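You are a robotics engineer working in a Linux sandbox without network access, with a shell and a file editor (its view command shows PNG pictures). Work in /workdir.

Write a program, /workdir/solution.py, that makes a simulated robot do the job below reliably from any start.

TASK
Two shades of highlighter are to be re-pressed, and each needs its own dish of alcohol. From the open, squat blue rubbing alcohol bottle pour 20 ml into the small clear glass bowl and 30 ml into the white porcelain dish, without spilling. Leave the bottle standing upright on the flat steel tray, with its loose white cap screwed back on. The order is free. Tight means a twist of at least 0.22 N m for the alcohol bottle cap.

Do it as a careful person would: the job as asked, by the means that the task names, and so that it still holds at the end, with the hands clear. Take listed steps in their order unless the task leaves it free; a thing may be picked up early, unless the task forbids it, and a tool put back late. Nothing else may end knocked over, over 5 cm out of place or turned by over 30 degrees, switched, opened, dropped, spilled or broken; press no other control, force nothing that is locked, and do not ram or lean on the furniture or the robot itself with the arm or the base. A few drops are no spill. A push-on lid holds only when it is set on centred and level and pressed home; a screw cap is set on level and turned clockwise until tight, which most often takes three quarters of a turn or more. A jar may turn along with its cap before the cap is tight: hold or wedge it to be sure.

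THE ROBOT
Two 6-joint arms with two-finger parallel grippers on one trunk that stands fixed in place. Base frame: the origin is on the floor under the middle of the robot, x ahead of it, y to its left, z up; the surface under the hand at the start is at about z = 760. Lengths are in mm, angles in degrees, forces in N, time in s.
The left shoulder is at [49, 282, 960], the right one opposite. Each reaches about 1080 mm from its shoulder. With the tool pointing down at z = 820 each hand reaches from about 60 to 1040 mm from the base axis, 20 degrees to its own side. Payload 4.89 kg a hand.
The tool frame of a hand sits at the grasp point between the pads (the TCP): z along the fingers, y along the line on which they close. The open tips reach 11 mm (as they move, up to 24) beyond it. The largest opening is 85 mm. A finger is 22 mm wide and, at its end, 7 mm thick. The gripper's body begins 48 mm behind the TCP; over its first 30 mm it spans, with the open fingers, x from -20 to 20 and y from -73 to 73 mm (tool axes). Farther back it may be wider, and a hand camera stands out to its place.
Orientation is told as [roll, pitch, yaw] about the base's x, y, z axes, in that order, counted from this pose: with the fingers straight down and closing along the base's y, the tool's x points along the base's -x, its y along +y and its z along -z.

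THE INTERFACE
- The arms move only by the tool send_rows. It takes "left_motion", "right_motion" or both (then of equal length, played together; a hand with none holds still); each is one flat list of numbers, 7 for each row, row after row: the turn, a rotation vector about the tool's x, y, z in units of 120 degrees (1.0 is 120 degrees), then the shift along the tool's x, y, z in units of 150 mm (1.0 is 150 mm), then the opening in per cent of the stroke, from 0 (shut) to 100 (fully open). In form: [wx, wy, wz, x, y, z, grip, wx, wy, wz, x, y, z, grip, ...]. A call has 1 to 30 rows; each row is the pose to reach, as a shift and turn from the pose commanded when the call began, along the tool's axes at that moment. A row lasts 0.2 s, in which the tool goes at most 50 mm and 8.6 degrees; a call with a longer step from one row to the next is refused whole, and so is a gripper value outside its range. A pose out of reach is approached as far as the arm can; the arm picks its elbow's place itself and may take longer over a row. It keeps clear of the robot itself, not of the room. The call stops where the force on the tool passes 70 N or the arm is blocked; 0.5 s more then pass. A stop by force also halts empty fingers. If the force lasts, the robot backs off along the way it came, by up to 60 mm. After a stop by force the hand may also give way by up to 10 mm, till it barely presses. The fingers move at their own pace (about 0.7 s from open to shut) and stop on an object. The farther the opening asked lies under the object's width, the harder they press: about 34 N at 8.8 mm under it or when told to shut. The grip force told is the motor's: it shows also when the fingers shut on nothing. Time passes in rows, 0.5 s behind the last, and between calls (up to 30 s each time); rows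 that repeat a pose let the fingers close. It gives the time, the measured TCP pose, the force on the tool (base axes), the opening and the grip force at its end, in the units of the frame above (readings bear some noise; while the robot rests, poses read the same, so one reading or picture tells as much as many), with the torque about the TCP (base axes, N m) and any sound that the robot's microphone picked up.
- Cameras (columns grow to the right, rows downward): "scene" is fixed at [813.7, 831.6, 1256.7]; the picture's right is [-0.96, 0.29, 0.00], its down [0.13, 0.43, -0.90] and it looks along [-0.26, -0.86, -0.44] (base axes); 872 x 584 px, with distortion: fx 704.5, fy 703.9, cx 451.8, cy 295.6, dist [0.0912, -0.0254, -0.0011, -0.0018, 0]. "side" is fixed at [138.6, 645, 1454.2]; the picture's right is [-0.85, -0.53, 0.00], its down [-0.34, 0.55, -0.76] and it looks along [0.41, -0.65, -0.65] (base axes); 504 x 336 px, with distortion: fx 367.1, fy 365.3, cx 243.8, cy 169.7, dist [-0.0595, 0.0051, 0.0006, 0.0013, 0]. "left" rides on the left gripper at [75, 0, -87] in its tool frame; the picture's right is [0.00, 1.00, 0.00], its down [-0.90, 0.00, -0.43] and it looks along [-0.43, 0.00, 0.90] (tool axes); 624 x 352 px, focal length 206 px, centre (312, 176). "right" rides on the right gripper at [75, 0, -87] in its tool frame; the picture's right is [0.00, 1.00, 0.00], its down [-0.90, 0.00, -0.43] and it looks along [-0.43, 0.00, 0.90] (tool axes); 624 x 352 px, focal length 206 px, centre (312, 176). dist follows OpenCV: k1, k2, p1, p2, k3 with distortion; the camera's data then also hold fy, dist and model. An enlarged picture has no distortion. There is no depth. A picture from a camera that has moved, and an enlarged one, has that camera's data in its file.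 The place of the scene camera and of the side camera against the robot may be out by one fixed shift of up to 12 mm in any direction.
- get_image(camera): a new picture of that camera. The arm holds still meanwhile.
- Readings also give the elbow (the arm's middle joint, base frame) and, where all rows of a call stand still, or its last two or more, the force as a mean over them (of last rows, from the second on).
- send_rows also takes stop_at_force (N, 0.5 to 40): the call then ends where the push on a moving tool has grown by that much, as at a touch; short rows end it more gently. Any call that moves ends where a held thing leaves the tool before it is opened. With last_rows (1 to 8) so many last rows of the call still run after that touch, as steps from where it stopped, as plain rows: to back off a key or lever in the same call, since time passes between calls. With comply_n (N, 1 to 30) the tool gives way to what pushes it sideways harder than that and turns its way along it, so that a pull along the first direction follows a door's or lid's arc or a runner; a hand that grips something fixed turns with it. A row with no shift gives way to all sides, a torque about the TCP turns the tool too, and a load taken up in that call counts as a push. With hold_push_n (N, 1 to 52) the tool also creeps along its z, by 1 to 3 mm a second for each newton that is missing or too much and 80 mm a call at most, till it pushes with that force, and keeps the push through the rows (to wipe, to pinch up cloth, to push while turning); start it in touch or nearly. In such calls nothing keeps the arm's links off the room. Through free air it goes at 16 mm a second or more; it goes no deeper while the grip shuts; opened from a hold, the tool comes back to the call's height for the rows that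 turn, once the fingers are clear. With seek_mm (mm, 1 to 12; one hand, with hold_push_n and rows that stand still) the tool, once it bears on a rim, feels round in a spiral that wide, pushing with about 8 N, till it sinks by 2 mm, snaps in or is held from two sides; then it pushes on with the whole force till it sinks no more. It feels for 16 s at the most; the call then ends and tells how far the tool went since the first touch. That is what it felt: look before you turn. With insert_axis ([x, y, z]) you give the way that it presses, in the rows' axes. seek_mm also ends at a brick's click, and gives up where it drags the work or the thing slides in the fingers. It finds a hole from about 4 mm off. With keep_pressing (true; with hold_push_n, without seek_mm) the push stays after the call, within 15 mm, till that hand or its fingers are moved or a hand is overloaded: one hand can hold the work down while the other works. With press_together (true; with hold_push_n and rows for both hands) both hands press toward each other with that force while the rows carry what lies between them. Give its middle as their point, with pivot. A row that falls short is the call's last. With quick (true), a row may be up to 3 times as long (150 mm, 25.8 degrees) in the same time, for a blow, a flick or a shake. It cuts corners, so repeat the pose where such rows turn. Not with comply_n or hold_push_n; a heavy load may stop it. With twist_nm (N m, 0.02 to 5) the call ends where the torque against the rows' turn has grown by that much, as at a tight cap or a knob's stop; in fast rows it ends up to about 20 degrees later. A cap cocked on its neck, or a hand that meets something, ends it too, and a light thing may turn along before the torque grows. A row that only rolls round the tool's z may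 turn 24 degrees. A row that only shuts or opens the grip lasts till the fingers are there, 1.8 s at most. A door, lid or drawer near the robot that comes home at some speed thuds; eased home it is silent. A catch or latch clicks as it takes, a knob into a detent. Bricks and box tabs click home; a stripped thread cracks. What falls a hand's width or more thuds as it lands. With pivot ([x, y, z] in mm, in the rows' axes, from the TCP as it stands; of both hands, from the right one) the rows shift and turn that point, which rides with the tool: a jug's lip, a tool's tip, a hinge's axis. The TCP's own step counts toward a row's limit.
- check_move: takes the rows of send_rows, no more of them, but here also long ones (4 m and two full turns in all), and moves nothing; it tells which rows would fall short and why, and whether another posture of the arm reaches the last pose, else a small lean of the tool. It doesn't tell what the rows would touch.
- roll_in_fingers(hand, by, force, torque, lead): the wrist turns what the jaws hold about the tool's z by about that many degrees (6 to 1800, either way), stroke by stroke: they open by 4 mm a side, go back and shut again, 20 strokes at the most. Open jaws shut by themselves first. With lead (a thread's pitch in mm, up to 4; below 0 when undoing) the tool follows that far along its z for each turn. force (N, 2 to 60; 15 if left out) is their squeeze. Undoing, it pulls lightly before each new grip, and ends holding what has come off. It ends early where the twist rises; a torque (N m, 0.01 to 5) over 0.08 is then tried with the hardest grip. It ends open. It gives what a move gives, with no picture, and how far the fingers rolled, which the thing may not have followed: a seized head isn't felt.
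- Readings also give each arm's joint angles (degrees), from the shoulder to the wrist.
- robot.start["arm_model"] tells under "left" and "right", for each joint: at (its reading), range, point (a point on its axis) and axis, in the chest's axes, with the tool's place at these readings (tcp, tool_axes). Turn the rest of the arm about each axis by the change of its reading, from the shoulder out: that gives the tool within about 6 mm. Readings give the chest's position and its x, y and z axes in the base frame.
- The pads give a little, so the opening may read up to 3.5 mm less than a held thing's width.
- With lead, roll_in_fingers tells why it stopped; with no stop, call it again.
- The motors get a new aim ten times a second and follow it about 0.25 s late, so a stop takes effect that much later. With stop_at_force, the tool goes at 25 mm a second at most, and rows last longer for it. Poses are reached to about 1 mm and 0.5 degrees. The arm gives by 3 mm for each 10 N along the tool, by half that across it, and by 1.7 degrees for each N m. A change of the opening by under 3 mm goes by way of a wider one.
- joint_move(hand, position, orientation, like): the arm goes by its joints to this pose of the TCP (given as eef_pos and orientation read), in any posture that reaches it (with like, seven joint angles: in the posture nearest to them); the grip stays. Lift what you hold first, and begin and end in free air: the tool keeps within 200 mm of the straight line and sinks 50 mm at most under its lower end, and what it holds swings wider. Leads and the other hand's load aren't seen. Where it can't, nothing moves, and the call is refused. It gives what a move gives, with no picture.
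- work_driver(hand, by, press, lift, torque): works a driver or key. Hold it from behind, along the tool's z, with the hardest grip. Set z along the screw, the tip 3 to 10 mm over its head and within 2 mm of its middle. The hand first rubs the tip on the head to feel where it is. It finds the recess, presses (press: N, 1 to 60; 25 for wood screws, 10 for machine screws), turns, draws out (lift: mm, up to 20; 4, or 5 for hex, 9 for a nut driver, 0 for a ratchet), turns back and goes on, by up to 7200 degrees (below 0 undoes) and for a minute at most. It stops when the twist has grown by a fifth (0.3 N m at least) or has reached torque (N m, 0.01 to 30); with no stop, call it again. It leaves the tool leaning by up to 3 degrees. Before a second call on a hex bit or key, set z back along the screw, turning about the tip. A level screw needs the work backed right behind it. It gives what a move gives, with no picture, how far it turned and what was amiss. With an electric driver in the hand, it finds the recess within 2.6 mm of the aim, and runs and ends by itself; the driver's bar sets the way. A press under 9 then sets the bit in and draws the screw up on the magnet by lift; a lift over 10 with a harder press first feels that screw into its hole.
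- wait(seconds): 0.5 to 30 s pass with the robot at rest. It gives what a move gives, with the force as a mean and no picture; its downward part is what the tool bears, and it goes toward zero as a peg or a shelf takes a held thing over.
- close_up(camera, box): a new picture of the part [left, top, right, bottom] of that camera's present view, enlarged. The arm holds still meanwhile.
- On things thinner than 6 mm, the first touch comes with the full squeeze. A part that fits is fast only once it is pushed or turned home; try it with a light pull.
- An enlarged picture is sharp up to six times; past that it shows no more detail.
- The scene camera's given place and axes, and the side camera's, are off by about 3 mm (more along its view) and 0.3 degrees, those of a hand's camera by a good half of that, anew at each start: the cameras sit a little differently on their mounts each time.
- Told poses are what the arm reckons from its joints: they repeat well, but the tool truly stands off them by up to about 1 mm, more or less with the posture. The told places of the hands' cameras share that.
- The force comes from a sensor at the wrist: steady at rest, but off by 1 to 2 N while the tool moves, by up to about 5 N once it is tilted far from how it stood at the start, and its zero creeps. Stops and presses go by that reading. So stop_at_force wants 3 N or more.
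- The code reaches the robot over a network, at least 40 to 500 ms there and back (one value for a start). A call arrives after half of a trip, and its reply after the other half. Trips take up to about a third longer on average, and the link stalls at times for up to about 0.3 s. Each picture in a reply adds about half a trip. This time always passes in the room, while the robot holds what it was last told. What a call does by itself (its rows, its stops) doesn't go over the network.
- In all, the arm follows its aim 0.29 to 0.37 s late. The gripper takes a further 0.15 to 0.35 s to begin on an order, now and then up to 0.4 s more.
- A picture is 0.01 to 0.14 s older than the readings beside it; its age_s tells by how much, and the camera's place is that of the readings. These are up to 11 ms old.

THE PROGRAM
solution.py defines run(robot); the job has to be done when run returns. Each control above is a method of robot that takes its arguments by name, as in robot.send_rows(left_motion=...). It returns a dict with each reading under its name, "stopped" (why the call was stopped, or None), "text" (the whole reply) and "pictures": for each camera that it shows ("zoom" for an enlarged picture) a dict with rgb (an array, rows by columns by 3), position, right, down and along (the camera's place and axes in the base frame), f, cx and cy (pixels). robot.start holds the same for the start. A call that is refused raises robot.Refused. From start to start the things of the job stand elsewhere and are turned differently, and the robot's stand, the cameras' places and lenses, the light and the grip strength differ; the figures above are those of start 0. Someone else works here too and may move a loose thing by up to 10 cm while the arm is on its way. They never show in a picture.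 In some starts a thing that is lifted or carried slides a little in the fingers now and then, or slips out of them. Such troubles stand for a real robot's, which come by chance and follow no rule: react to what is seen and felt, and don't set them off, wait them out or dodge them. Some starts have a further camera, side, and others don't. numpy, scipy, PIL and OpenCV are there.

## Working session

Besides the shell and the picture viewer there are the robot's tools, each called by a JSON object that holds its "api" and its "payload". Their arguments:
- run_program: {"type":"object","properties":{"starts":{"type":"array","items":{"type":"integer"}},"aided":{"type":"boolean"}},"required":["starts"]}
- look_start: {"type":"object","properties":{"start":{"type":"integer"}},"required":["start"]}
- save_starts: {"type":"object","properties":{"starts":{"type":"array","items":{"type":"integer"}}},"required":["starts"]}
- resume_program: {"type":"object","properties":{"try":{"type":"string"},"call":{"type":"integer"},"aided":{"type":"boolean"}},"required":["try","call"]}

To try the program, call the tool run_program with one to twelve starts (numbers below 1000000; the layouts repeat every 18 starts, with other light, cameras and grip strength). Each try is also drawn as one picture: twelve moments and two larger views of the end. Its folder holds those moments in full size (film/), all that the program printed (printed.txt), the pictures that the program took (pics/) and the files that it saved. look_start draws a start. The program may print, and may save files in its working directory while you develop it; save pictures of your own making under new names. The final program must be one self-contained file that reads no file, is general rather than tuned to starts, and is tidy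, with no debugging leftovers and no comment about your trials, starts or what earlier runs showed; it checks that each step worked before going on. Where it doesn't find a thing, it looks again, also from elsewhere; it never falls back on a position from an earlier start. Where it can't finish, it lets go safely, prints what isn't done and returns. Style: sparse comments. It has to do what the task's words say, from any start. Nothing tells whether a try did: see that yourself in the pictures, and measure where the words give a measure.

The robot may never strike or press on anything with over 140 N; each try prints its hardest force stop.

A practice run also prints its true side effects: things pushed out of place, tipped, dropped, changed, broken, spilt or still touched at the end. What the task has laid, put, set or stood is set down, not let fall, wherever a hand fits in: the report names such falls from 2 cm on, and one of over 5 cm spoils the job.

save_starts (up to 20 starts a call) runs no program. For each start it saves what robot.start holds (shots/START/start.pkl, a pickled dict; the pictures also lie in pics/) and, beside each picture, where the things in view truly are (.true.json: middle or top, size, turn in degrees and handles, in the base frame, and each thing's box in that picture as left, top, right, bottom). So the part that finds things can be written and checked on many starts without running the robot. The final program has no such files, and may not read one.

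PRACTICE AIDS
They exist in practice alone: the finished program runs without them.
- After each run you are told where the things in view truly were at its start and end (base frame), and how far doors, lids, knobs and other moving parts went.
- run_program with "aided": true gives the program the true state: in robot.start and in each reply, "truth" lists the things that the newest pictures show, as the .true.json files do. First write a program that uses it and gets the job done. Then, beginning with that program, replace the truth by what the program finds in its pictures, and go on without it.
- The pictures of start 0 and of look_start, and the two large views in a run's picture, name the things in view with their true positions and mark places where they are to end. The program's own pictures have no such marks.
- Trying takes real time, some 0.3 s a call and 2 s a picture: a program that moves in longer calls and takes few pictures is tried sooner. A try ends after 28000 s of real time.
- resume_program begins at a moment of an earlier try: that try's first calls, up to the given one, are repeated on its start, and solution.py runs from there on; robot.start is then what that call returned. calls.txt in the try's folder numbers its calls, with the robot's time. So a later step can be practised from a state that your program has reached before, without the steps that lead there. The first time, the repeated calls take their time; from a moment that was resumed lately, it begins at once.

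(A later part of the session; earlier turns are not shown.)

View /workdir/tmp/m_scene0.png

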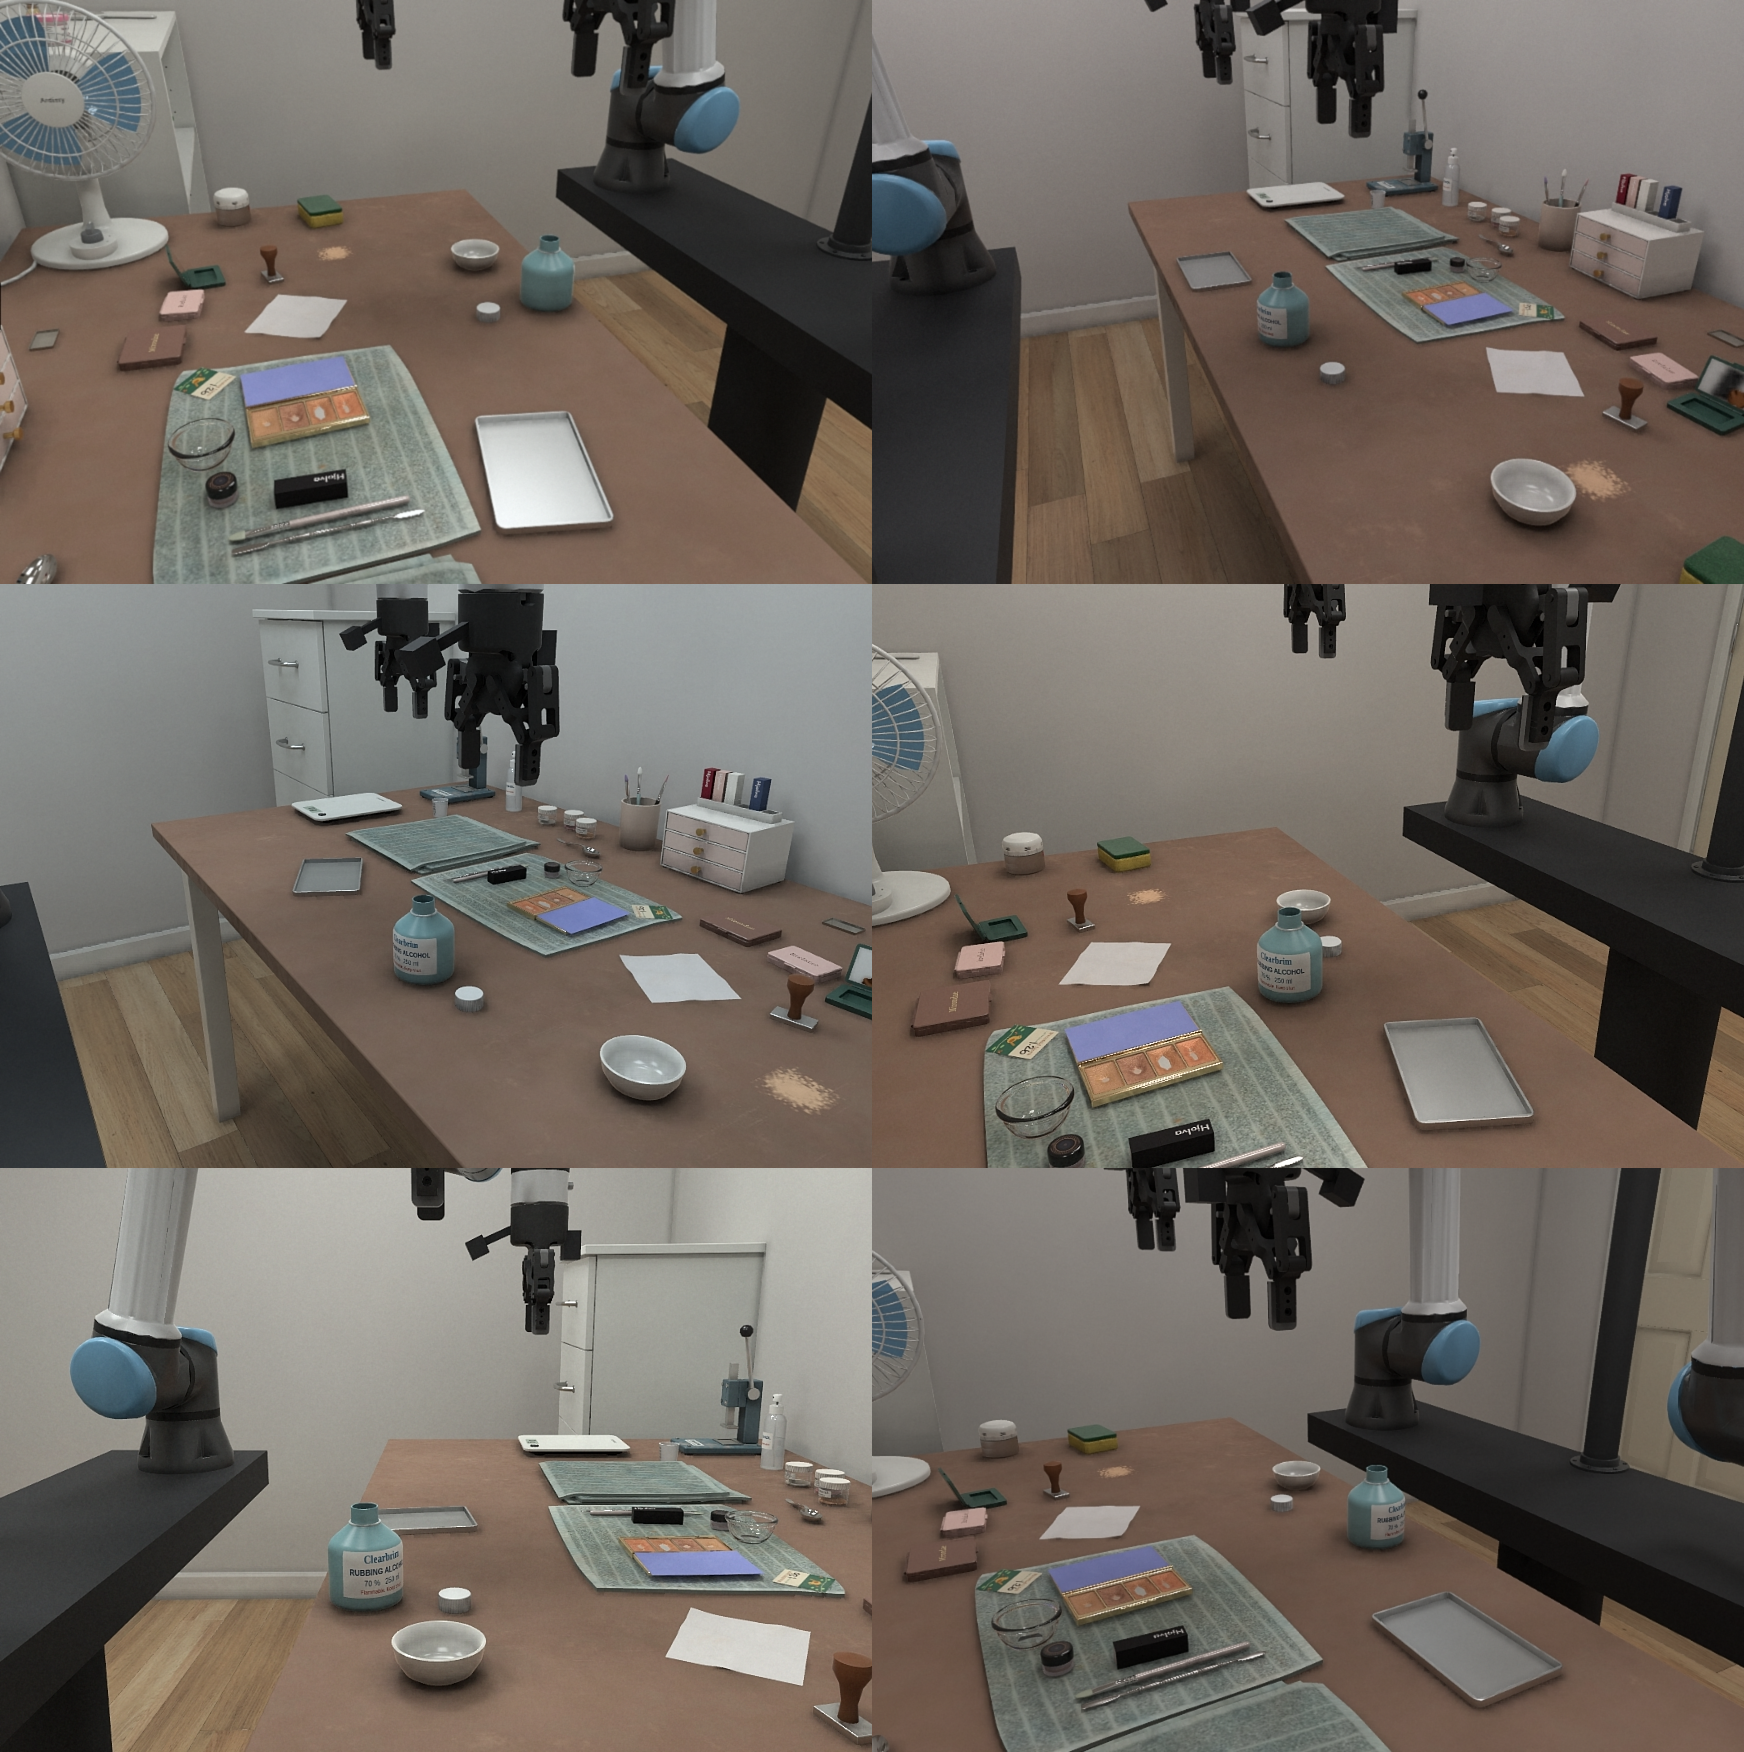

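View /workdir/tmp/m_scene1.png

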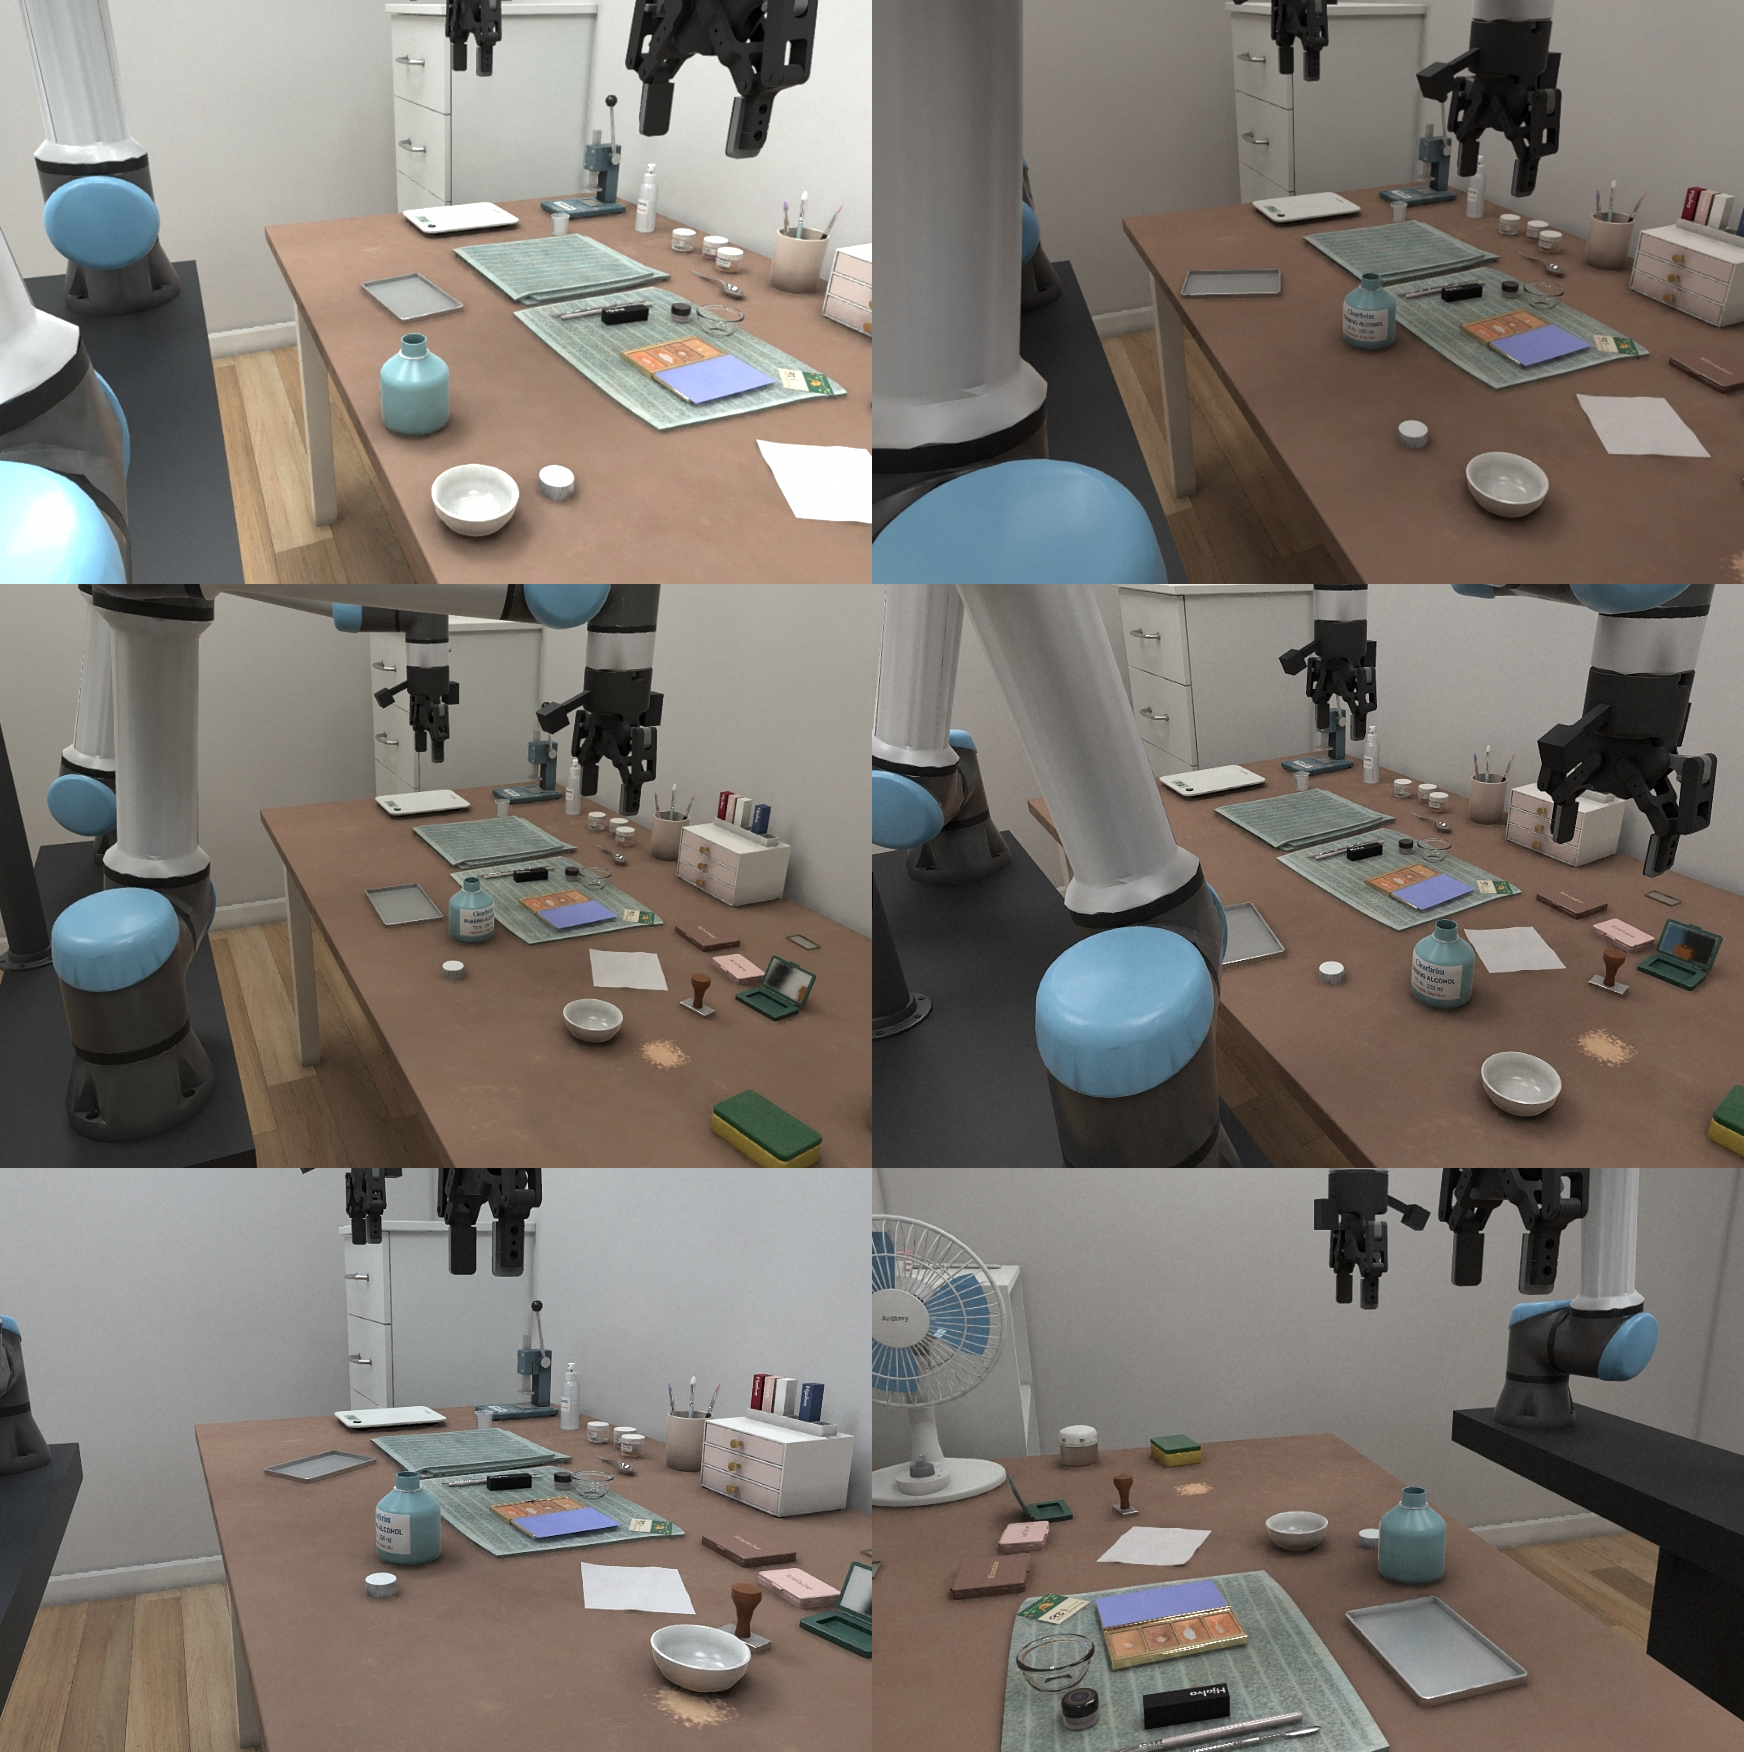

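View /workdir/tmp/m_scene2.png

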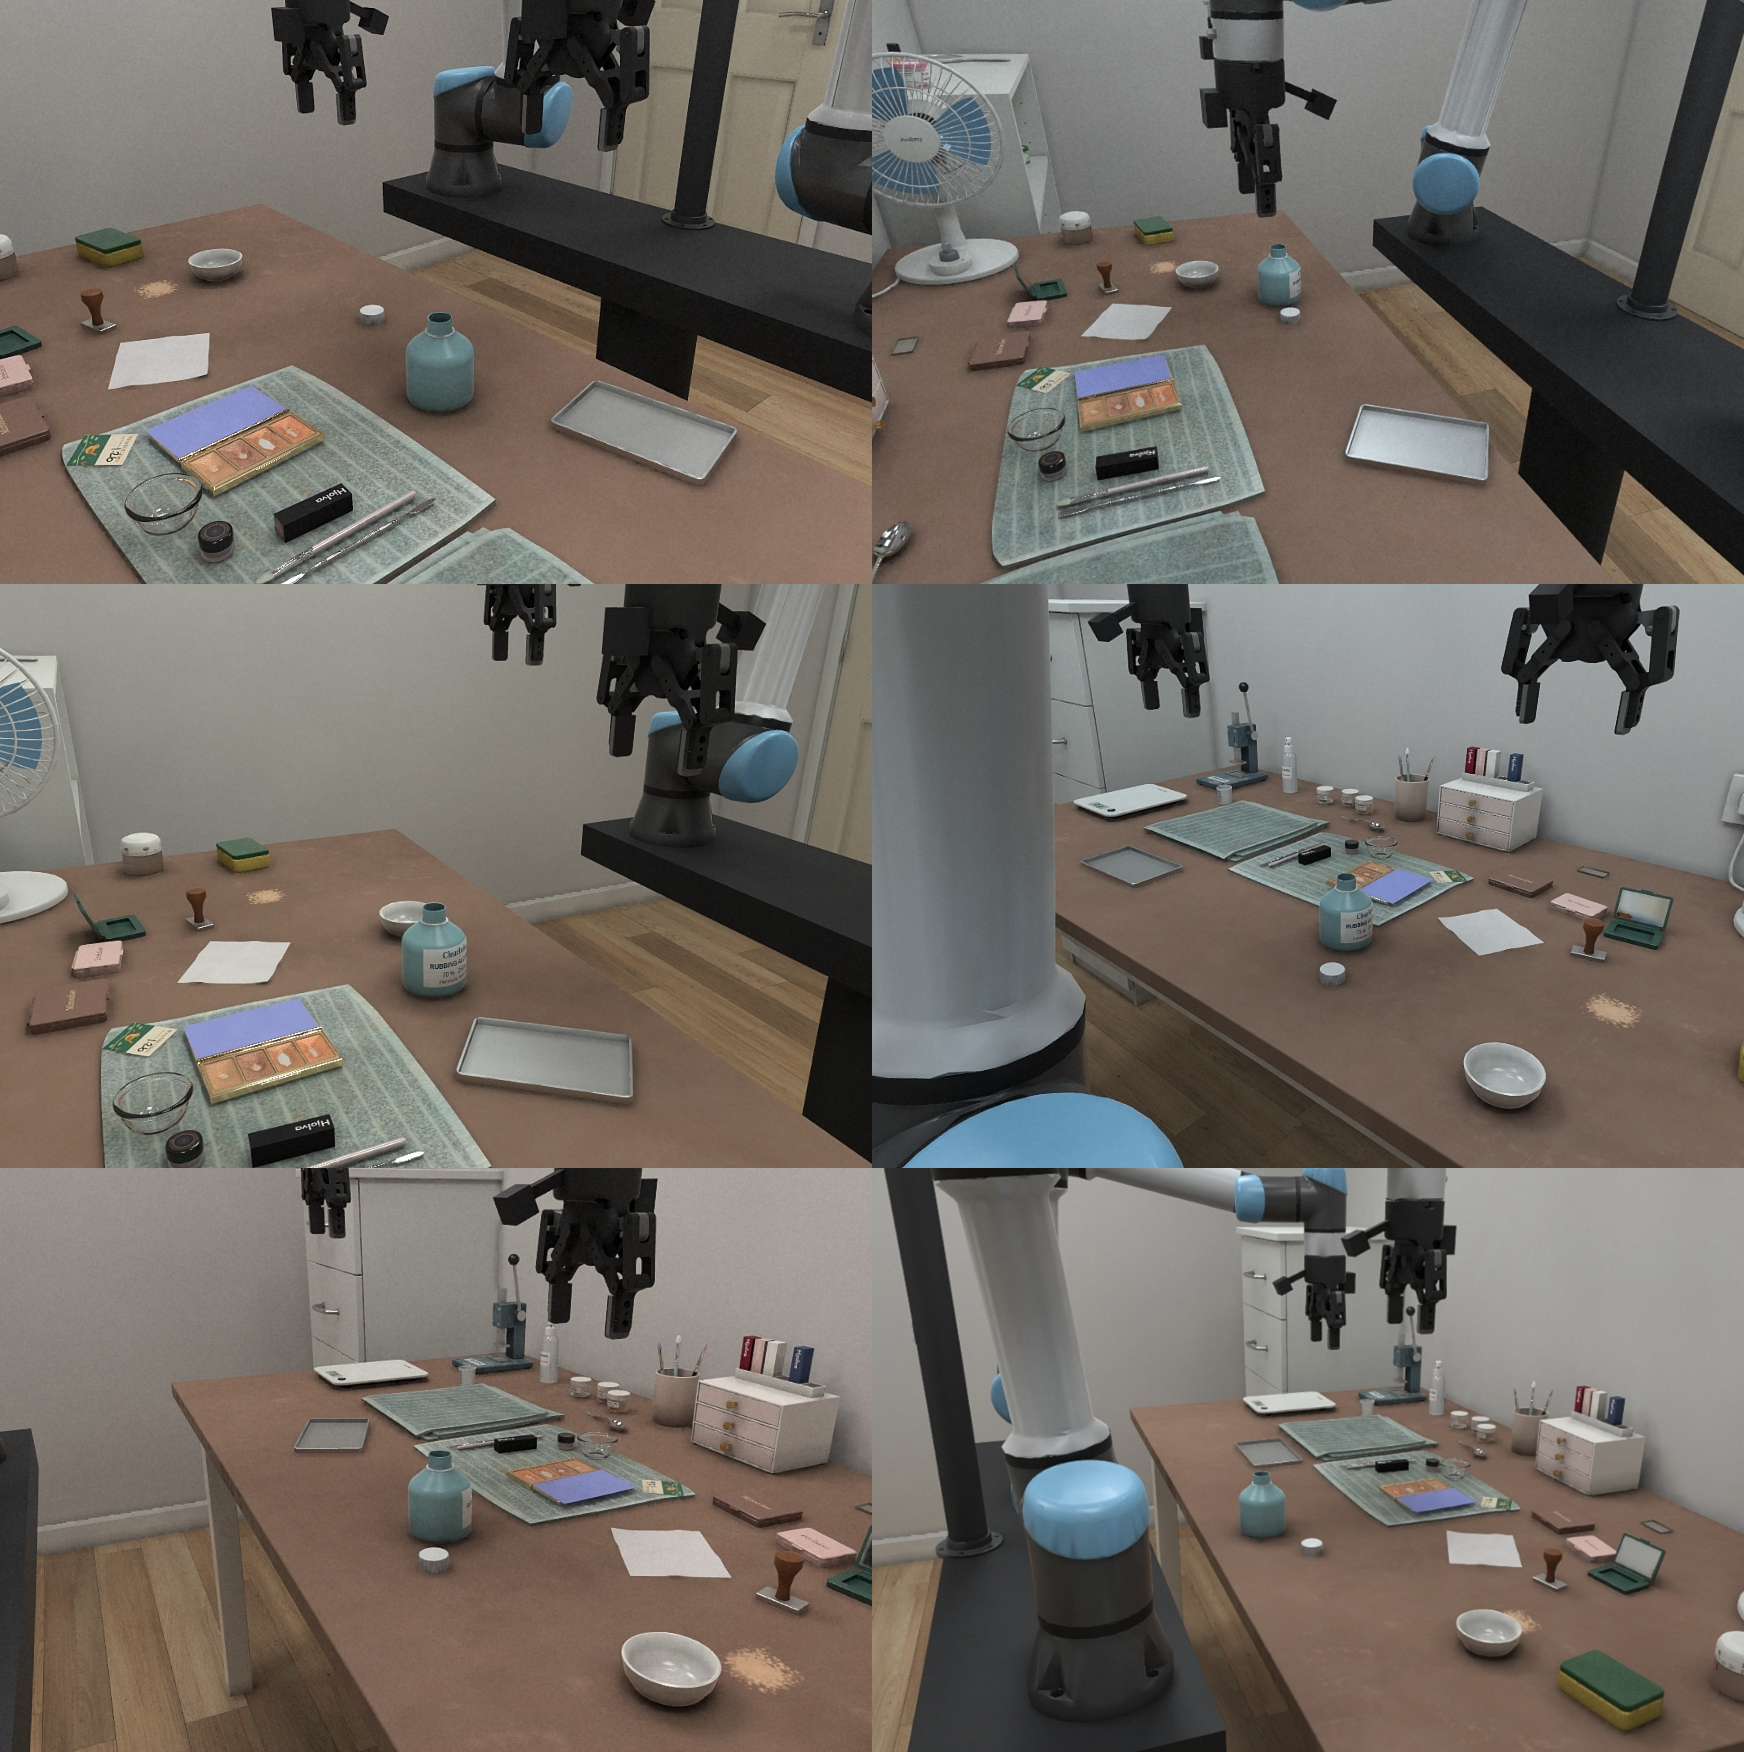

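```bash
cd /workdir; cat > base.py <<'EOF'
import numpy as np, cv2, pickle, time
from scipy.spatial.transform import Rotation as Rot
R0 = np.diag([-1.0, 1.0, -1.0])
def ori2R(o): return Rot.from_euler('xyz', o, degrees=True).as_matrix() @ R0
def R2ori(R): return Rot.from_matrix(R @ R0.T).as_euler('xyz', degrees=True)
def rot(axis, deg):
    a = np.asarray(axis, float); return Rot.from_rotvec(a / np.linalg.norm(a) * np.radians(deg)).as_matrix()
class Arm:
    def __init__(s, robot, name):
        s.robot, s.name = robot, name
        s.sync(robot.start); s.grip = min(100, robot.start[name + '_gripper_width'] / .85)
    def sync(s, r):
        s.p = np.array(r[s.name + '_eef_pos'], float); s.R = ori2R(r[s.name + '_orientation'])
    def row(s, p, R, g):
        return list(np.degrees(Rot.from_matrix(s.R.T @ R).as_rotvec()) / 120) + list(s.R.T @ (p - s.p) / 150) + [g]
    def play(s, poses, grip=None, **kw):
        if grip is not None: s.grip = grip
        for i in range(0, len(poses), 30):
            part = poses[i:i + 30]
            rows = [float(v) for p, R in part for v in s.row(p, R, s.grip)]
            r = s.robot.send_rows(**{s.name + '_motion': rows}, **kw)
            s.p, s.R = part[-1]
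            if r['stopped']:
                print('stopped', r['stopped']); s.sync(r); break
        return r
    def line(s, p, R=None, mm=40, deg=8, hold=0):
        p = np.array(p, float); R = s.R if R is None else R
        w = Rot.from_matrix(R @ s.R.T).as_rotvec()
        n = max(1, int(np.ceil(max(np.linalg.norm(p - s.p) / mm, np.degrees(np.linalg.norm(w)) / deg))))
        return [(s.p + (p - s.p) * k / n, Rot.from_rotvec(w * k / n).as_matrix() @ s.R) for k in range(1, n + 1)] + [(p, R)] * hold
    def go(s, p, R=None, mm=40, deg=8, hold=0, grip=None, **kw):
        return s.play(s.line(p, R, mm, deg, hold), grip, **kw)
CAMP = np.array([75., 0, -87])
def truth(r, name):
    return [t for t in r['truth'] if t['name'] == name and 'centre' in t][0]
EOF
cat > e1.py <<'EOF'
def run(robot):
    st = robot.start
    print(type(st['truth'])); print(st['truth'])
    L, R = Arm(robot, 'left'), Arm(robot, 'right')
    r = robot.wait(seconds=2); print(r['text']); print({k: v for k, v in r.items() if k not in ('text', 'truth')})
    Rd = rot([0, 1, 0], 25.5) @ R0
    def over(a, xyz):
        return a.go(np.array(xyz, float) - Rd @ CAMP, Rd, hold=1)
    r = over(R, [410, -42, 1020]); print(r['text']); print(list(r), list(r['pictures']))
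    r = robot.get_image(camera='right'); print(r['text']); print(r['truth'])
    r = robot.close_up(camera='right', box=[272, 146, 352, 206]); print(r['text']); print({k: (v.shape if k == 'rgb' else v) for k, v in r['pictures']['zoom'].items()})
    r = robot.close_up(camera='scene', box=[480, 220, 620, 330]); print({k: (v.shape if k == 'rgb' else v) for k, v in r['pictures']['zoom'].items()})
    r = over(R, [470, -202, 1020])
    r = over(R, [470, -202, 930])
    r = robot.get_image(camera='right')
    r = over(L, [895, 199, 1000]); print(r['text'])
    r = over(L, [895, 199, 930]); print(r['text'])
    r = robot.get_image(camera='left')
    r = robot.close_up(camera='left', box=[232, 116, 392, 236])
    r = robot.check_move(left_motion=[0, 0, 0, 0, 0, -5, 100]); print(r)
EOF
cat base.py e1.py > solution.py
```

```text
(no output)
```

{"api": "run_program", "payload": {"starts": [0], "aided": true}}

```text
start 0: the program ran to its end; ended at 16 s after 13 calls; force stops 0; side effects: none; picture: runs/002_start0/film.png
truly, at the start (base frame, mm): rubbing alcohol bottle middle [410.0, -42.0, 811.0], turned -65.0 degrees; small glass bowl middle [895.0, 199.0, 781.0], turned -90.0 degrees; porcelain mixing dish middle [470.0, -202.0, 775.0], turned 113.0 degrees; drying tray top [571.0, 307.0, 761.0], turned 79.0 degrees; pan tamper middle [800.0, -245.0, 789.0], turned -75.0 degrees; paper towel middle [773.0, -105.0, 761.0], its own corners [[752.0, -27.0, 764.0], [697.0, -133.0, 760.0], [795.0, -183.0, 760.0], [849.0, -77.0, 761.0]], 100% lying open; drying tray middle [571.0, 307.0, 764.0], turned 79.0 degrees; alcohol bottle cap middle [510.0, -20.0, 768.0], turned -90.0 degrees; powder compact middle [900.0, -270.0, 764.0], turned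 -82.0 degrees; sponge middle [690.0, -500.0, 776.0]; compact lid middle [938.0, -265.0, 792.0], turned to 110.0 degrees (shut 0.0, open 110.0)
truly, at the end (base frame, mm): rubbing alcohol bottle middle [410.0, -42.0, 811.0], turned -65.0 degrees; small glass bowl middle [895.0, 199.0, 781.0], turned -90.0 degrees; porcelain mixing dish middle [470.0, -202.0, 775.0], turned 113.0 degrees; drying tray top [571.0, 307.0, 761.0], turned 79.0 degrees; pigment pot lid middle [878.0, 260.0, 781.0], turned -90.0 degrees; champagne highlighter pan middle [833.0, 159.0, 771.0], turned -87.0 degrees; small pigment pot middle [878.0, 260.0, 774.0], turned -90.0 degrees; ribbed hand towel middle [798.0, 200.0, 763.0], its own corners [[655.0, 373.0, 763.0], [665.0, 24.0, 763.0], [924.0, 12.0, 763.0], [920.0, 383.0, 763.0]], 100% lying open; bronze highlighter pan middle [803.0, 158.0, 771.0], turned -87.0 degrees; lipstick middle [819.0, 282.0, 775.0], turned 86.0 degrees; highlighter palette middle [788.0, 157.0, 770.0], turned -87.0 degrees; copper highlighter pan middle [773.0, 156.0, 771.0], turned -87.0 degrees; lipstick cap middle [785.0, 285.0, 775.0], turned 86.0 degrees; peach highlighter pan middle [742.0, 154.0, 771.0], turned -87.0 degrees; sticky note middle [818.0, 87.0, 773.0], its own corners [[779.0, 121.0, 774.0], [783.0, 48.0, 772.0], [857.0, 53.0, 772.0], [852.0, 126.0, 775.0]], 100% lying open; silicone applicator brush middle [792.0, 319.0, 769.0], turned 0.0 degrees
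truly, parts that move: compact lid turns from 0 (shut) to 110 (open) degrees: 110 at the start, -0 to 110 on the way, -0 at the end; palette lid turns from 0 (shut) to 180 (open) degrees: 180 at the start, 180 to 180 on the way, 180 at the end
}, {'name': 'small glass bowl', 'centre': [895.0, 199.0, 781.0], 'size': [63.0, 62.0, 34.0], 'yaw': -90.0, 'tilt': 0, 'foot_top_z': [764.0, 799.0]}, {'name': 'porcelain mixing dish', 'centre': [470.0, -202.0, 775.0], 'size': [80.0, 78.0, 31.0], 'yaw': 113.0, 'tilt': 0, 'foot_top_z': [760.0, 791.0]}, {'name': 'drying tray', 'top': [571.0, 307.0, 761.0], 'size': [160.0, 100.0], 'yaw': 79.0}, {'name': 'pigment pot lid', 'centre': [878.0, 260.0, 781.0], 'size': [29.0, 28.0, 10.0], 'yaw': -90.0, 'tilt': 0, 'foot_top_z': [776.0, 786.0]}, {'name': 'champagne highlighter pan', 'centre': [833.0, 159.0, 771.0], 'size': [49.0, 28.0, 4.0], 'yaw': -87.0, 'tilt': 1, 'foot_top_z': [768.0, 773.0]}, {'name': 'small pigment pot', 'centre': [878.0, 260.0, 774.0], 'size': [28.0, 28.0, 18.0], 'yaw': -90.0, 'tilt': 0, 'foot_top_z': [765.0, 783.0]}, {'name': 'ribbed hand towel', 'centre': [798.0, 200.0, 763.0], 'corners': [[924.0, 12.0, 763.0], [920.0, 383.0, 763.0], [655.0, 373.0, 763.0], [665.0, 24.0, 763.0]], 'top_z': 763.0, 'own_corners': [[655.0, 373.0, 763.0], [665.0, 24.0, 763.0], [924.0, 12.0, 763.0], [920.0, 383.0, 763.0]], 'lies_open': 1.0}, {'name': 'bronze highlighter pan', 'centre': [803.0, 158.0, 771.0], 'size': [49.0, 28.0, 4.0], 'yaw': -87.0, 'tilt': 1, 'foot_top_z': [768.0, 773.0]}, {'name': 'lipstick', 'centre': [819.0, 282.0, 775.0], 'size': [19.0, 19.0, 24.0], 'yaw': 86.0, 'tilt': 90, 'foot_top_z': [765.0, 784.0]}, {'name': 'highlighter palette', 'centre': [788.0, 157.0, 770.0], 'size': [69.0, 127.0, 11.0], 'yaw': -87.0, 'tilt': 1, 'foot_top_z':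 [765.0, 776.0]}, {'name': 'copper highlighter pan', 'centre': [773.0, 156.0, 771.0], 'size': [49.0, 28.0, 4.0], 'yaw': -87.0, 'tilt': 1, 'foot_top_z': [768.0, 773.0]}, {'name': 'lipstick cap', 'centre': [785.0, 285.0, 775.0], 'size': [19.0, 19.0, 44.0], 'yaw': 86.0, 'tilt': 90, 'foot_top_z': [765.0, 785.0]}, {'name': 'peach highlighter pan', 'centre': [742.0, 154.0, 771.0], 'size': [49.0, 28.0, 4.0], 'yaw': -87.0, 'tilt': 1, 'foot_top_z': [768.0, 773.0]}, {'name': 'sticky note', 'centre': [818.0, 87.0, 773.0], 'corners': [[857.0, 53.0, 772.0], [852.0, 126.0, 775.0], [779.0, 121.0, 774.0], [783.0, 48.0, 772.0]], 'top_z': 775.0, 'own_corners': [[779.0, 121.0, 774.0], [783.0, 48.0, 772.0], [857.0, 53.0, 772.0], [852.0, 126.0, 775.0]], 'lies_open': 1.0}, {'name': 'silicone applicator brush', 'centre': [792.0, 319.0, 769.0], 'size': [166.0, 10.0, 7.0], 'yaw': 0.0, 'tilt': 1, 'foot_top_z': [765.0, 772.0]}], 'pictures': {}}
```

```bash
cd /workdir; ls -R runs/002_start0 | head -80; cat runs/002_start0/calls.txt; cut -c1-900 runs/002_start0/printed.txt
```

```text
runs/002_start0:
calls.txt
film
film.png
pics
printed.txt
solution.py

runs/002_start0/film:
00_0s.png
01_0s.png
02_5s.png
03_5s.png
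04_5s.png
05_5s.png
06_14s.png
07_14s.png
08_14s.png
09_14s.png
10_16s.png
11_16s.png

runs/002_start0/pics:
000_left.json
000_left.png
000_right.json
000_right.png
000_scene.json
000_scene.png
000_side.json
000_side.png
004_right.json
004_right.png
005_zoom.json
005_zoom.png
006_zoom.json
006_zoom.png
009_right.json
009_right.png
013_left.json
013_left.png
014_zoom.json
014_zoom.png
1 2.6 s wait
2 5.3 s send_rows
3 5.5 s get_image
4 5.9 s close_up
5 6.2 s close_up
6 8.3 s send_rows
7 10.0 s send_rows
8 10.2 s get_image
9 13.7 s send_rows
10 15.2 s send_rows
11 15.4 s get_image
12 15.8 s close_up
13 16.1 s check_move
<class 'list'>
[{'name': 'rubbing alcohol bottle', 'centre': [410.0, -42.0, 811.0], 'size': [77.0, 77.0, 103.0], 'yaw': -65.0, 'tilt': 0, 'foot_top_z': [760.0, 863.0]}, {'name': 'small glass bowl', 'centre': [895.0, 199.0, 781.0], 'size': [63.0, 62.0, 34.0], 'yaw': -90.0, 'tilt': 0, 'foot_top_z': [764.0, 799.0]}, {'name': 'porcelain mixing dish', 'centre': [470.0, -202.0, 775.0], 'size': [80.0, 78.0, 31.0], 'yaw': 113.0, 'tilt': 0, 'foot_top_z': [760.0, 791.0]}, {'name': 'drying tray', 'top': [571.0, 307.0, 761.0], 'size': [160.0, 100.0], 'yaw': 79.0}, {'name': 'pan tamper', 'centre': [800.0, -245.0, 789.0], 'size': [44.0, 27.0, 58.0], 'yaw': -75.0, 'tilt': 0, 'foot_top_z': [760.0, 818.0]}, {'name': 'paper towel', 'centre': [773.0, -105.0, 761.0], 'corners': [[849.0, -77.0, 761.0], [752.0, -27.0, 764.0], [697.0, -133.0, 760.0], [795.0, -183.0, 760.0]], 'top_z': 764.0, 'own_corners': [[752.0, -27.0, 764
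t: 2.6
left_eef_pos: [502.3, 248.8, 1143.7]
left_orientation: [0.0, 0.0, 0.0]
left_force: [0.0, -0.3, -0.3]
left_mean force: [-0.07, -0.06, -0.1]
left_wrist_torque: [0.04, -0.01, 0.0]
left_gripper_width: 85.2
left_gripper_force: 0.0
left_joint angles: [4.8, -5.0, 0.0, 94.7, 89.7, 90.0, 4.8]
left_elbow: [22.9, 416.0, 1383.0]
right_eef_pos: [619.9, -202.2, 1101.1]
right_orientation: [0.0, 0.0, 0.0]
right_force: [0.1, 0.3, -0.2]
right_mean force: [-0.02, -0.03, -0.09]
right_wrist_torque: [-0.04, 0.01, -0.01]
right_gripper_width: 85.2
right_gripper_force: 0.1
right_joint angles: [8.4, 12.9, 0.0, 81.7, 94.6, 90.0, 8.4]
right_elbow: [153.1, -399.0, 1374.0]
chest position: [0.2, -0.2, 959.9]
chest axes: [[1.0, 0.0, 0.0], [0.0, 1.0, 0.0], [0.0, 0.0, 1.0]]
{'stopped': None, 't': 2.6, 'left_eef_pos': [502.3, 248.8, 1143.7], 'left_orientation': [0.0, 0.0, 0.0], 'left_force': [0.0, -0.3, -0.3], 'left_mean force': [-0.07, -0.06, -0.1], 'left_wrist_torque': [0.04, -0.01, 0.0], 'left_gripper_width': 85.2, 'left_gripper_force': 0.0, 'left_joint angles': [4.8, -5.0, 0.0, 94.7, 89.7, 90.0, 4.8], 'left_elbow': [22.9, 416.0, 1383.0], 'right_eef_pos': [619.9, -202.2, 1101.1], 'right_orientation': [0.0, 0.0, 0.0], 'right_force': [0.1, 0.3, -0.2], 'right_mean force': [-0.02, -0.03, -0.09], 'right_wrist_torque': [-0.04, 0.01, -0.01], 'right_gripper_width': 85.2, 'right_gripper_force': 0.1, 'right_joint angles': [8.4, 12.9, 0.0, 81.7, 94.6, 90.0, 8.4], 'right_elbow': [153.1, -399.0, 1374.0], 'chest position': [0.2, -0.2, 959.9], 'chest axes': [[1.0, 0.0, 0.0], [0.0, 1.0, 0.0], [0.0, 0.0, 1.0]], 'pictures': {}}
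t: 5.3
left_eef_pos: [502.2, 248.8, 1143.8]
left_orientation: [0.0, 0.0, 0.0]
left_force: [-0.6, -0.3, -0.5]
left_wrist_torque: [0.04, -0.07, 0.01]
left_gripper_width: 85.2
left_gripper_force: 0.0
left_joint angles: [4.8, -5.0, 0.0, 94.7, 89.7, 90.0, 4.8]
left_elbow: [22.9, 416.0, 1383.0]
right_eef_pos: [439.9, -41.7, 909.2]
right_orientation: [0.0, 25.2, 0.2]
right_force: [1.1, 1.1, 0.2]
right_wrist_torque: [-0.15, 0.12, 0.07]
right_gripper_width: 85.2
right_gripper_force: 0.1
right_joint angles: [25.5, 22.4, 0.0, 95.9, 95.2, 79.5, 23.2]
right_elbow: [203.0, -344.0, 1353.0]
right joints allow a turn about the tool's z of: [150.0, -190.0]
chest position: [0.1, -0.2, 959.9]
chest axes: [[1.0, 0.0, 0.0001], [0.0, 1.0, 0.0], [-0.0001, 0.0, 1.0]]
['stopped', 'text', 't', 'left_eef_pos', 'left_orientation', 'left_force', 'left_wrist_torque', 'left_gripper_width', 'left_gripper_force', 'left_joint angles', 'left_elbow', 'right_eef_pos', 'right_orientation', 'right_force', 'right_wrist_torque', 'right_gripper_width', 'right_gripper_force', 'right_joint angles', 'right_elbow', "right joints allow a turn about the tool's z of", 'chest position', 'chest axes', 'truth', 'pictures'] []
taken
[{'name': 'rubbing alcohol bottle', 'centre': [410.0, -42.0, 811.0], 'size': [77.0, 77.0, 103.0], 'yaw': -65.0, 'tilt': 0, 'foot_top_z': [760.0, 863.0]}, {'name': 'small glass bowl', 'centre': [895.0, 199.0, 781.0], 'size': [63.0, 62.0, 34.0], 'yaw': -90.0, 'tilt': 0, 'foot_top_z': [764.0, 799.0]}, {'name': 'porcelain mixing dish', 'centre': [470.0, -202.0, 775.0], 'size': [80.0, 78.0, 31.0], 'yaw': 113.0, 'tilt': 0, 'foot_top_z': [760.0, 791.0]}, {'name': 'drying tray', 'top': [571.0, 307.0, 761.0], 'size': [160.0, 100.0], 'yaw': 79.0}, {'name': 'alcohol bottle cap', 'centre': [510.0, -20.0, 768.0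], 'size': [34.0, 34.0, 16.0], 'yaw': -90.0, 'tilt': 0, 'foot_top_z': [760.0, 776.0]}, {'name': 'paper towel', 'centre': [773.0, -105.0, 761.0], 'corners': [[849.0, -77.0, 761.0], [752.0, -27.0, 764.0], [697.0, -133.0, 760.0], [795.0, -183.0, 760.0]], 'top_z': 764.0, 'own_corners': [[752.0, -27
5.87 times; it has an f, cx and cy of its own
{'position': array([ 409.1,  -43.1, 1019.8]), 'right': array([-0.0011,  1.    ,  0.0017]), 'down': array([1.    , 0.0011, 0.0053]), 'along': array([ 0.0053,  0.0017, -1.    ]), 'f': 1206.0, 'cx': 312.0, 'cy': 176.0, 'age_s': 0.098, 'rgb': (352, 624, 3)}
{'position': array([ 813.7,  831.6, 1256.7]), 'right': array([-0.9575,  0.2883,  0.    ]), 'down': array([ 0.1281,  0.4254, -0.8959]), 'along': array([-0.2583, -0.8578, -0.4443]), 'f': 3738.1, 'cx': -83.3, 'cy': 400.6, 'age_s': 0.1, 'rgb': (583, 872, 3)}
t: 13.7
left_eef_pos: [836.1, 209.4, 942.2]
left_orientation: [-0.1, 19.9, -0.1]
left_force: [0.5, -0.1, -0.2]
left_wrist_torque: [0.01, 0.05, -0.01]
left_gripper_width: 85.2
left_gripper_force: 0.1
left_joint angles: [5.1, 71.5, 0.0, 2.3, 54.0, 88.2, 4.7]
left_elbow: [461.1, 377.1, 1095.0]
left hand out of reach, approached as far as the arm can: row 11 (row 11: joint 3 at its end (1 is at the shoulder); short by 28.0 mm and 2.0 degrees)
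right_eef_pos: [500.4, -202.1, 819.2]
right_orientation: [-0.1, 25.4, -0.1]
right_force: [1.0, 1.7, 0.4]
right_wrist_torque: [-0.24, 0.1, 0.1]
right_gripper_width: 85.2
right_gripper_force: 0.1
right_joint angles: [8.6, 26.2, 0.0, 105.5, 106.6, 86.4, 7.9]
right_elbow: [244.1, -385.1, 1340.9]
left joints allow a turn about the tool's z of: [180.0, -170.0]
chest position: [0.3, -0.2, 959.9]
chest axes: [[1.0, 0.0, -0.0001], [0.0, 1.0, -0.0001], [0.0001, 0.0001, 1.0]]
t: 15.2
left_eef_pos: [842.6, 209.4, 872.2]
left_orientation: [0.0, 20.1, 0.0]
left_force: [0.8, 0.3, -0.3]
left_wrist_torque: [-0.05, 0.1, 0.02]
left_gripper_width: 85.2
left_gripper_force: 0.0
left_joint angles: [5.0, 68.5, 0.0, 18.8, 67.3, 88.3, 4.7]
left_elbow: [453.0, 378.0, 1116.1]
right_eef_pos: [500.2, -201.8, 819.3]
right_orientation: [-0.1, 25.4, -0.1]
right_force: [1.0, 1.0, 0.4]
right_wrist_torque: [-0.14, 0.1, 0.06]
right_gripper_width: 85.2
right_gripper_force: 0.0
right_joint angles: [8.7, 26.2, 0.0, 105.5, 106.6, 86.4, 7.9]
right_elbow: [244.1, -385.1, 1340.9]
left joints allow a turn about the tool's z of: [180.0, -170.0]
chest position: [0.2, -0.2, 959.9]
chest axes: [[1.0, 0.0, 0.0], [0.0, 1.0, 0.0], [0.0, 0.0, 1.0]]
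{'stopped': None, 'text': 'left hand would fall short: row 1 (row 1: joint 3 at its end (1 is at the shoulder); short by 726.0 mm and 0.0 degrees; no clear posture reaches the last pose from here)', 'left hand would fall short': 'row 1 (row 1: joint 3 at its end (1 is at the shoulder); short by 726.0 mm and 0.0 degrees; no clear posture reaches the last pose from here)', 'truth': [{'name': 'rubbing alcohol bottle', 'centre': [410.0, -42.0, 811.0], 'size': [77.0, 77.0, 103.0], 'yaw': -65.0, 'tilt': 0, 'foot_top_z': [760.0, 863.0]}, {'name': 'small glass bowl', 'centre': [895.0, 199.0, 781.0], 'size': [63.0, 62.0, 34.0], 'yaw': -90.0, 'tilt': 0, 'foot_top_z': [764.0, 799.0]}, {'name': 'porcelain mixing dish', 'centre': [470.0, -202.0, 775.0], 'size': [80.0, 78.0, 31.0], 'yaw': 113.0, 'tilt': 0, 'foot_top_z': [760.0, 791.0]}, {'name': 'drying tray', 'top': [571.0, 307.0, 761.0], 'size': [16
```

View /workdir/runs/002_start0/film.png

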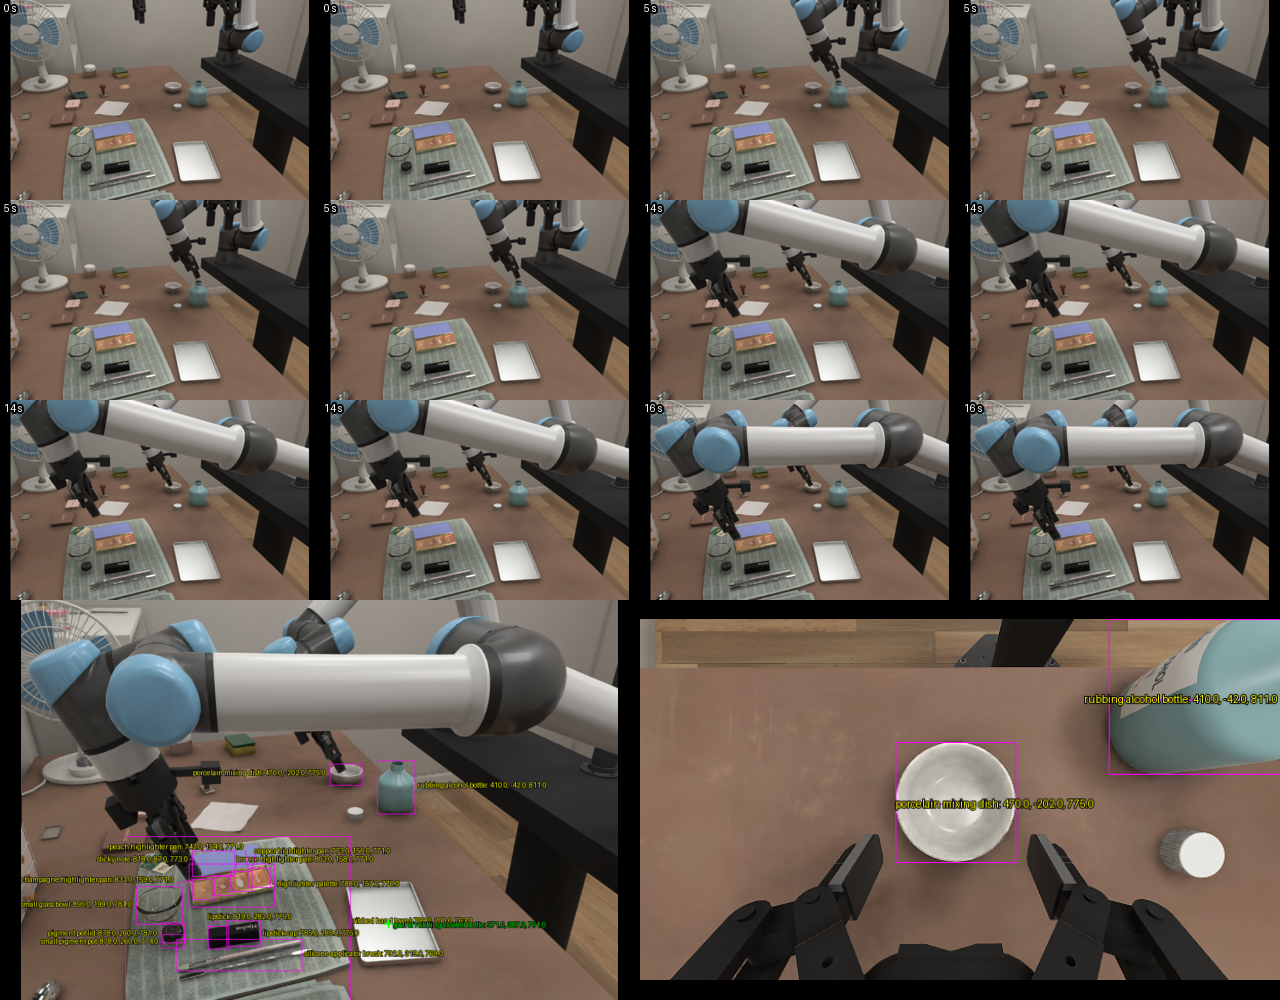

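```bash
cd /workdir; cat > mont.py <<'EOF'
import sys
from PIL import Image, ImageDraw
def mont(files, out, cols=2, w=None, crop=None):
    ims=[Image.open(f).convert('RGB') for f in files]
    if crop: ims=[im.crop(crop) for im in ims]
    if w: ims=[im.resize((w,int(im.height*w/im.width)),Image.LANCZOS) for im in ims]
    W=max(i.width for i in ims);H=max(i.height for i in ims)
    M=Image.new('RGB',(W*cols,H*((len(ims)+cols-1)//cols)))
    for k,im in enumerate(ims):
        ImageDraw.Draw(im).text((2,2),'/'.join(files[k].split('/')[-3::2]),fill=(255,255,0))
        M.paste(im,((k%cols)*W,(k//cols)*H))
    M.save(out)
if __name__=='__main__':
    mont(sys.argv[4:],sys.argv[1],int(sys.argv[2]),int(sys.argv[3]) or None)
EOF
P=runs/002_start0/pics; python3 mont.py tmp/a.png 2 624 $P/004_right.png $P/005_zoom.png $P/006_zoom.png $P/009_right.png $P/013_left.png $P/014_zoom.png
```

```text
(no output)
```

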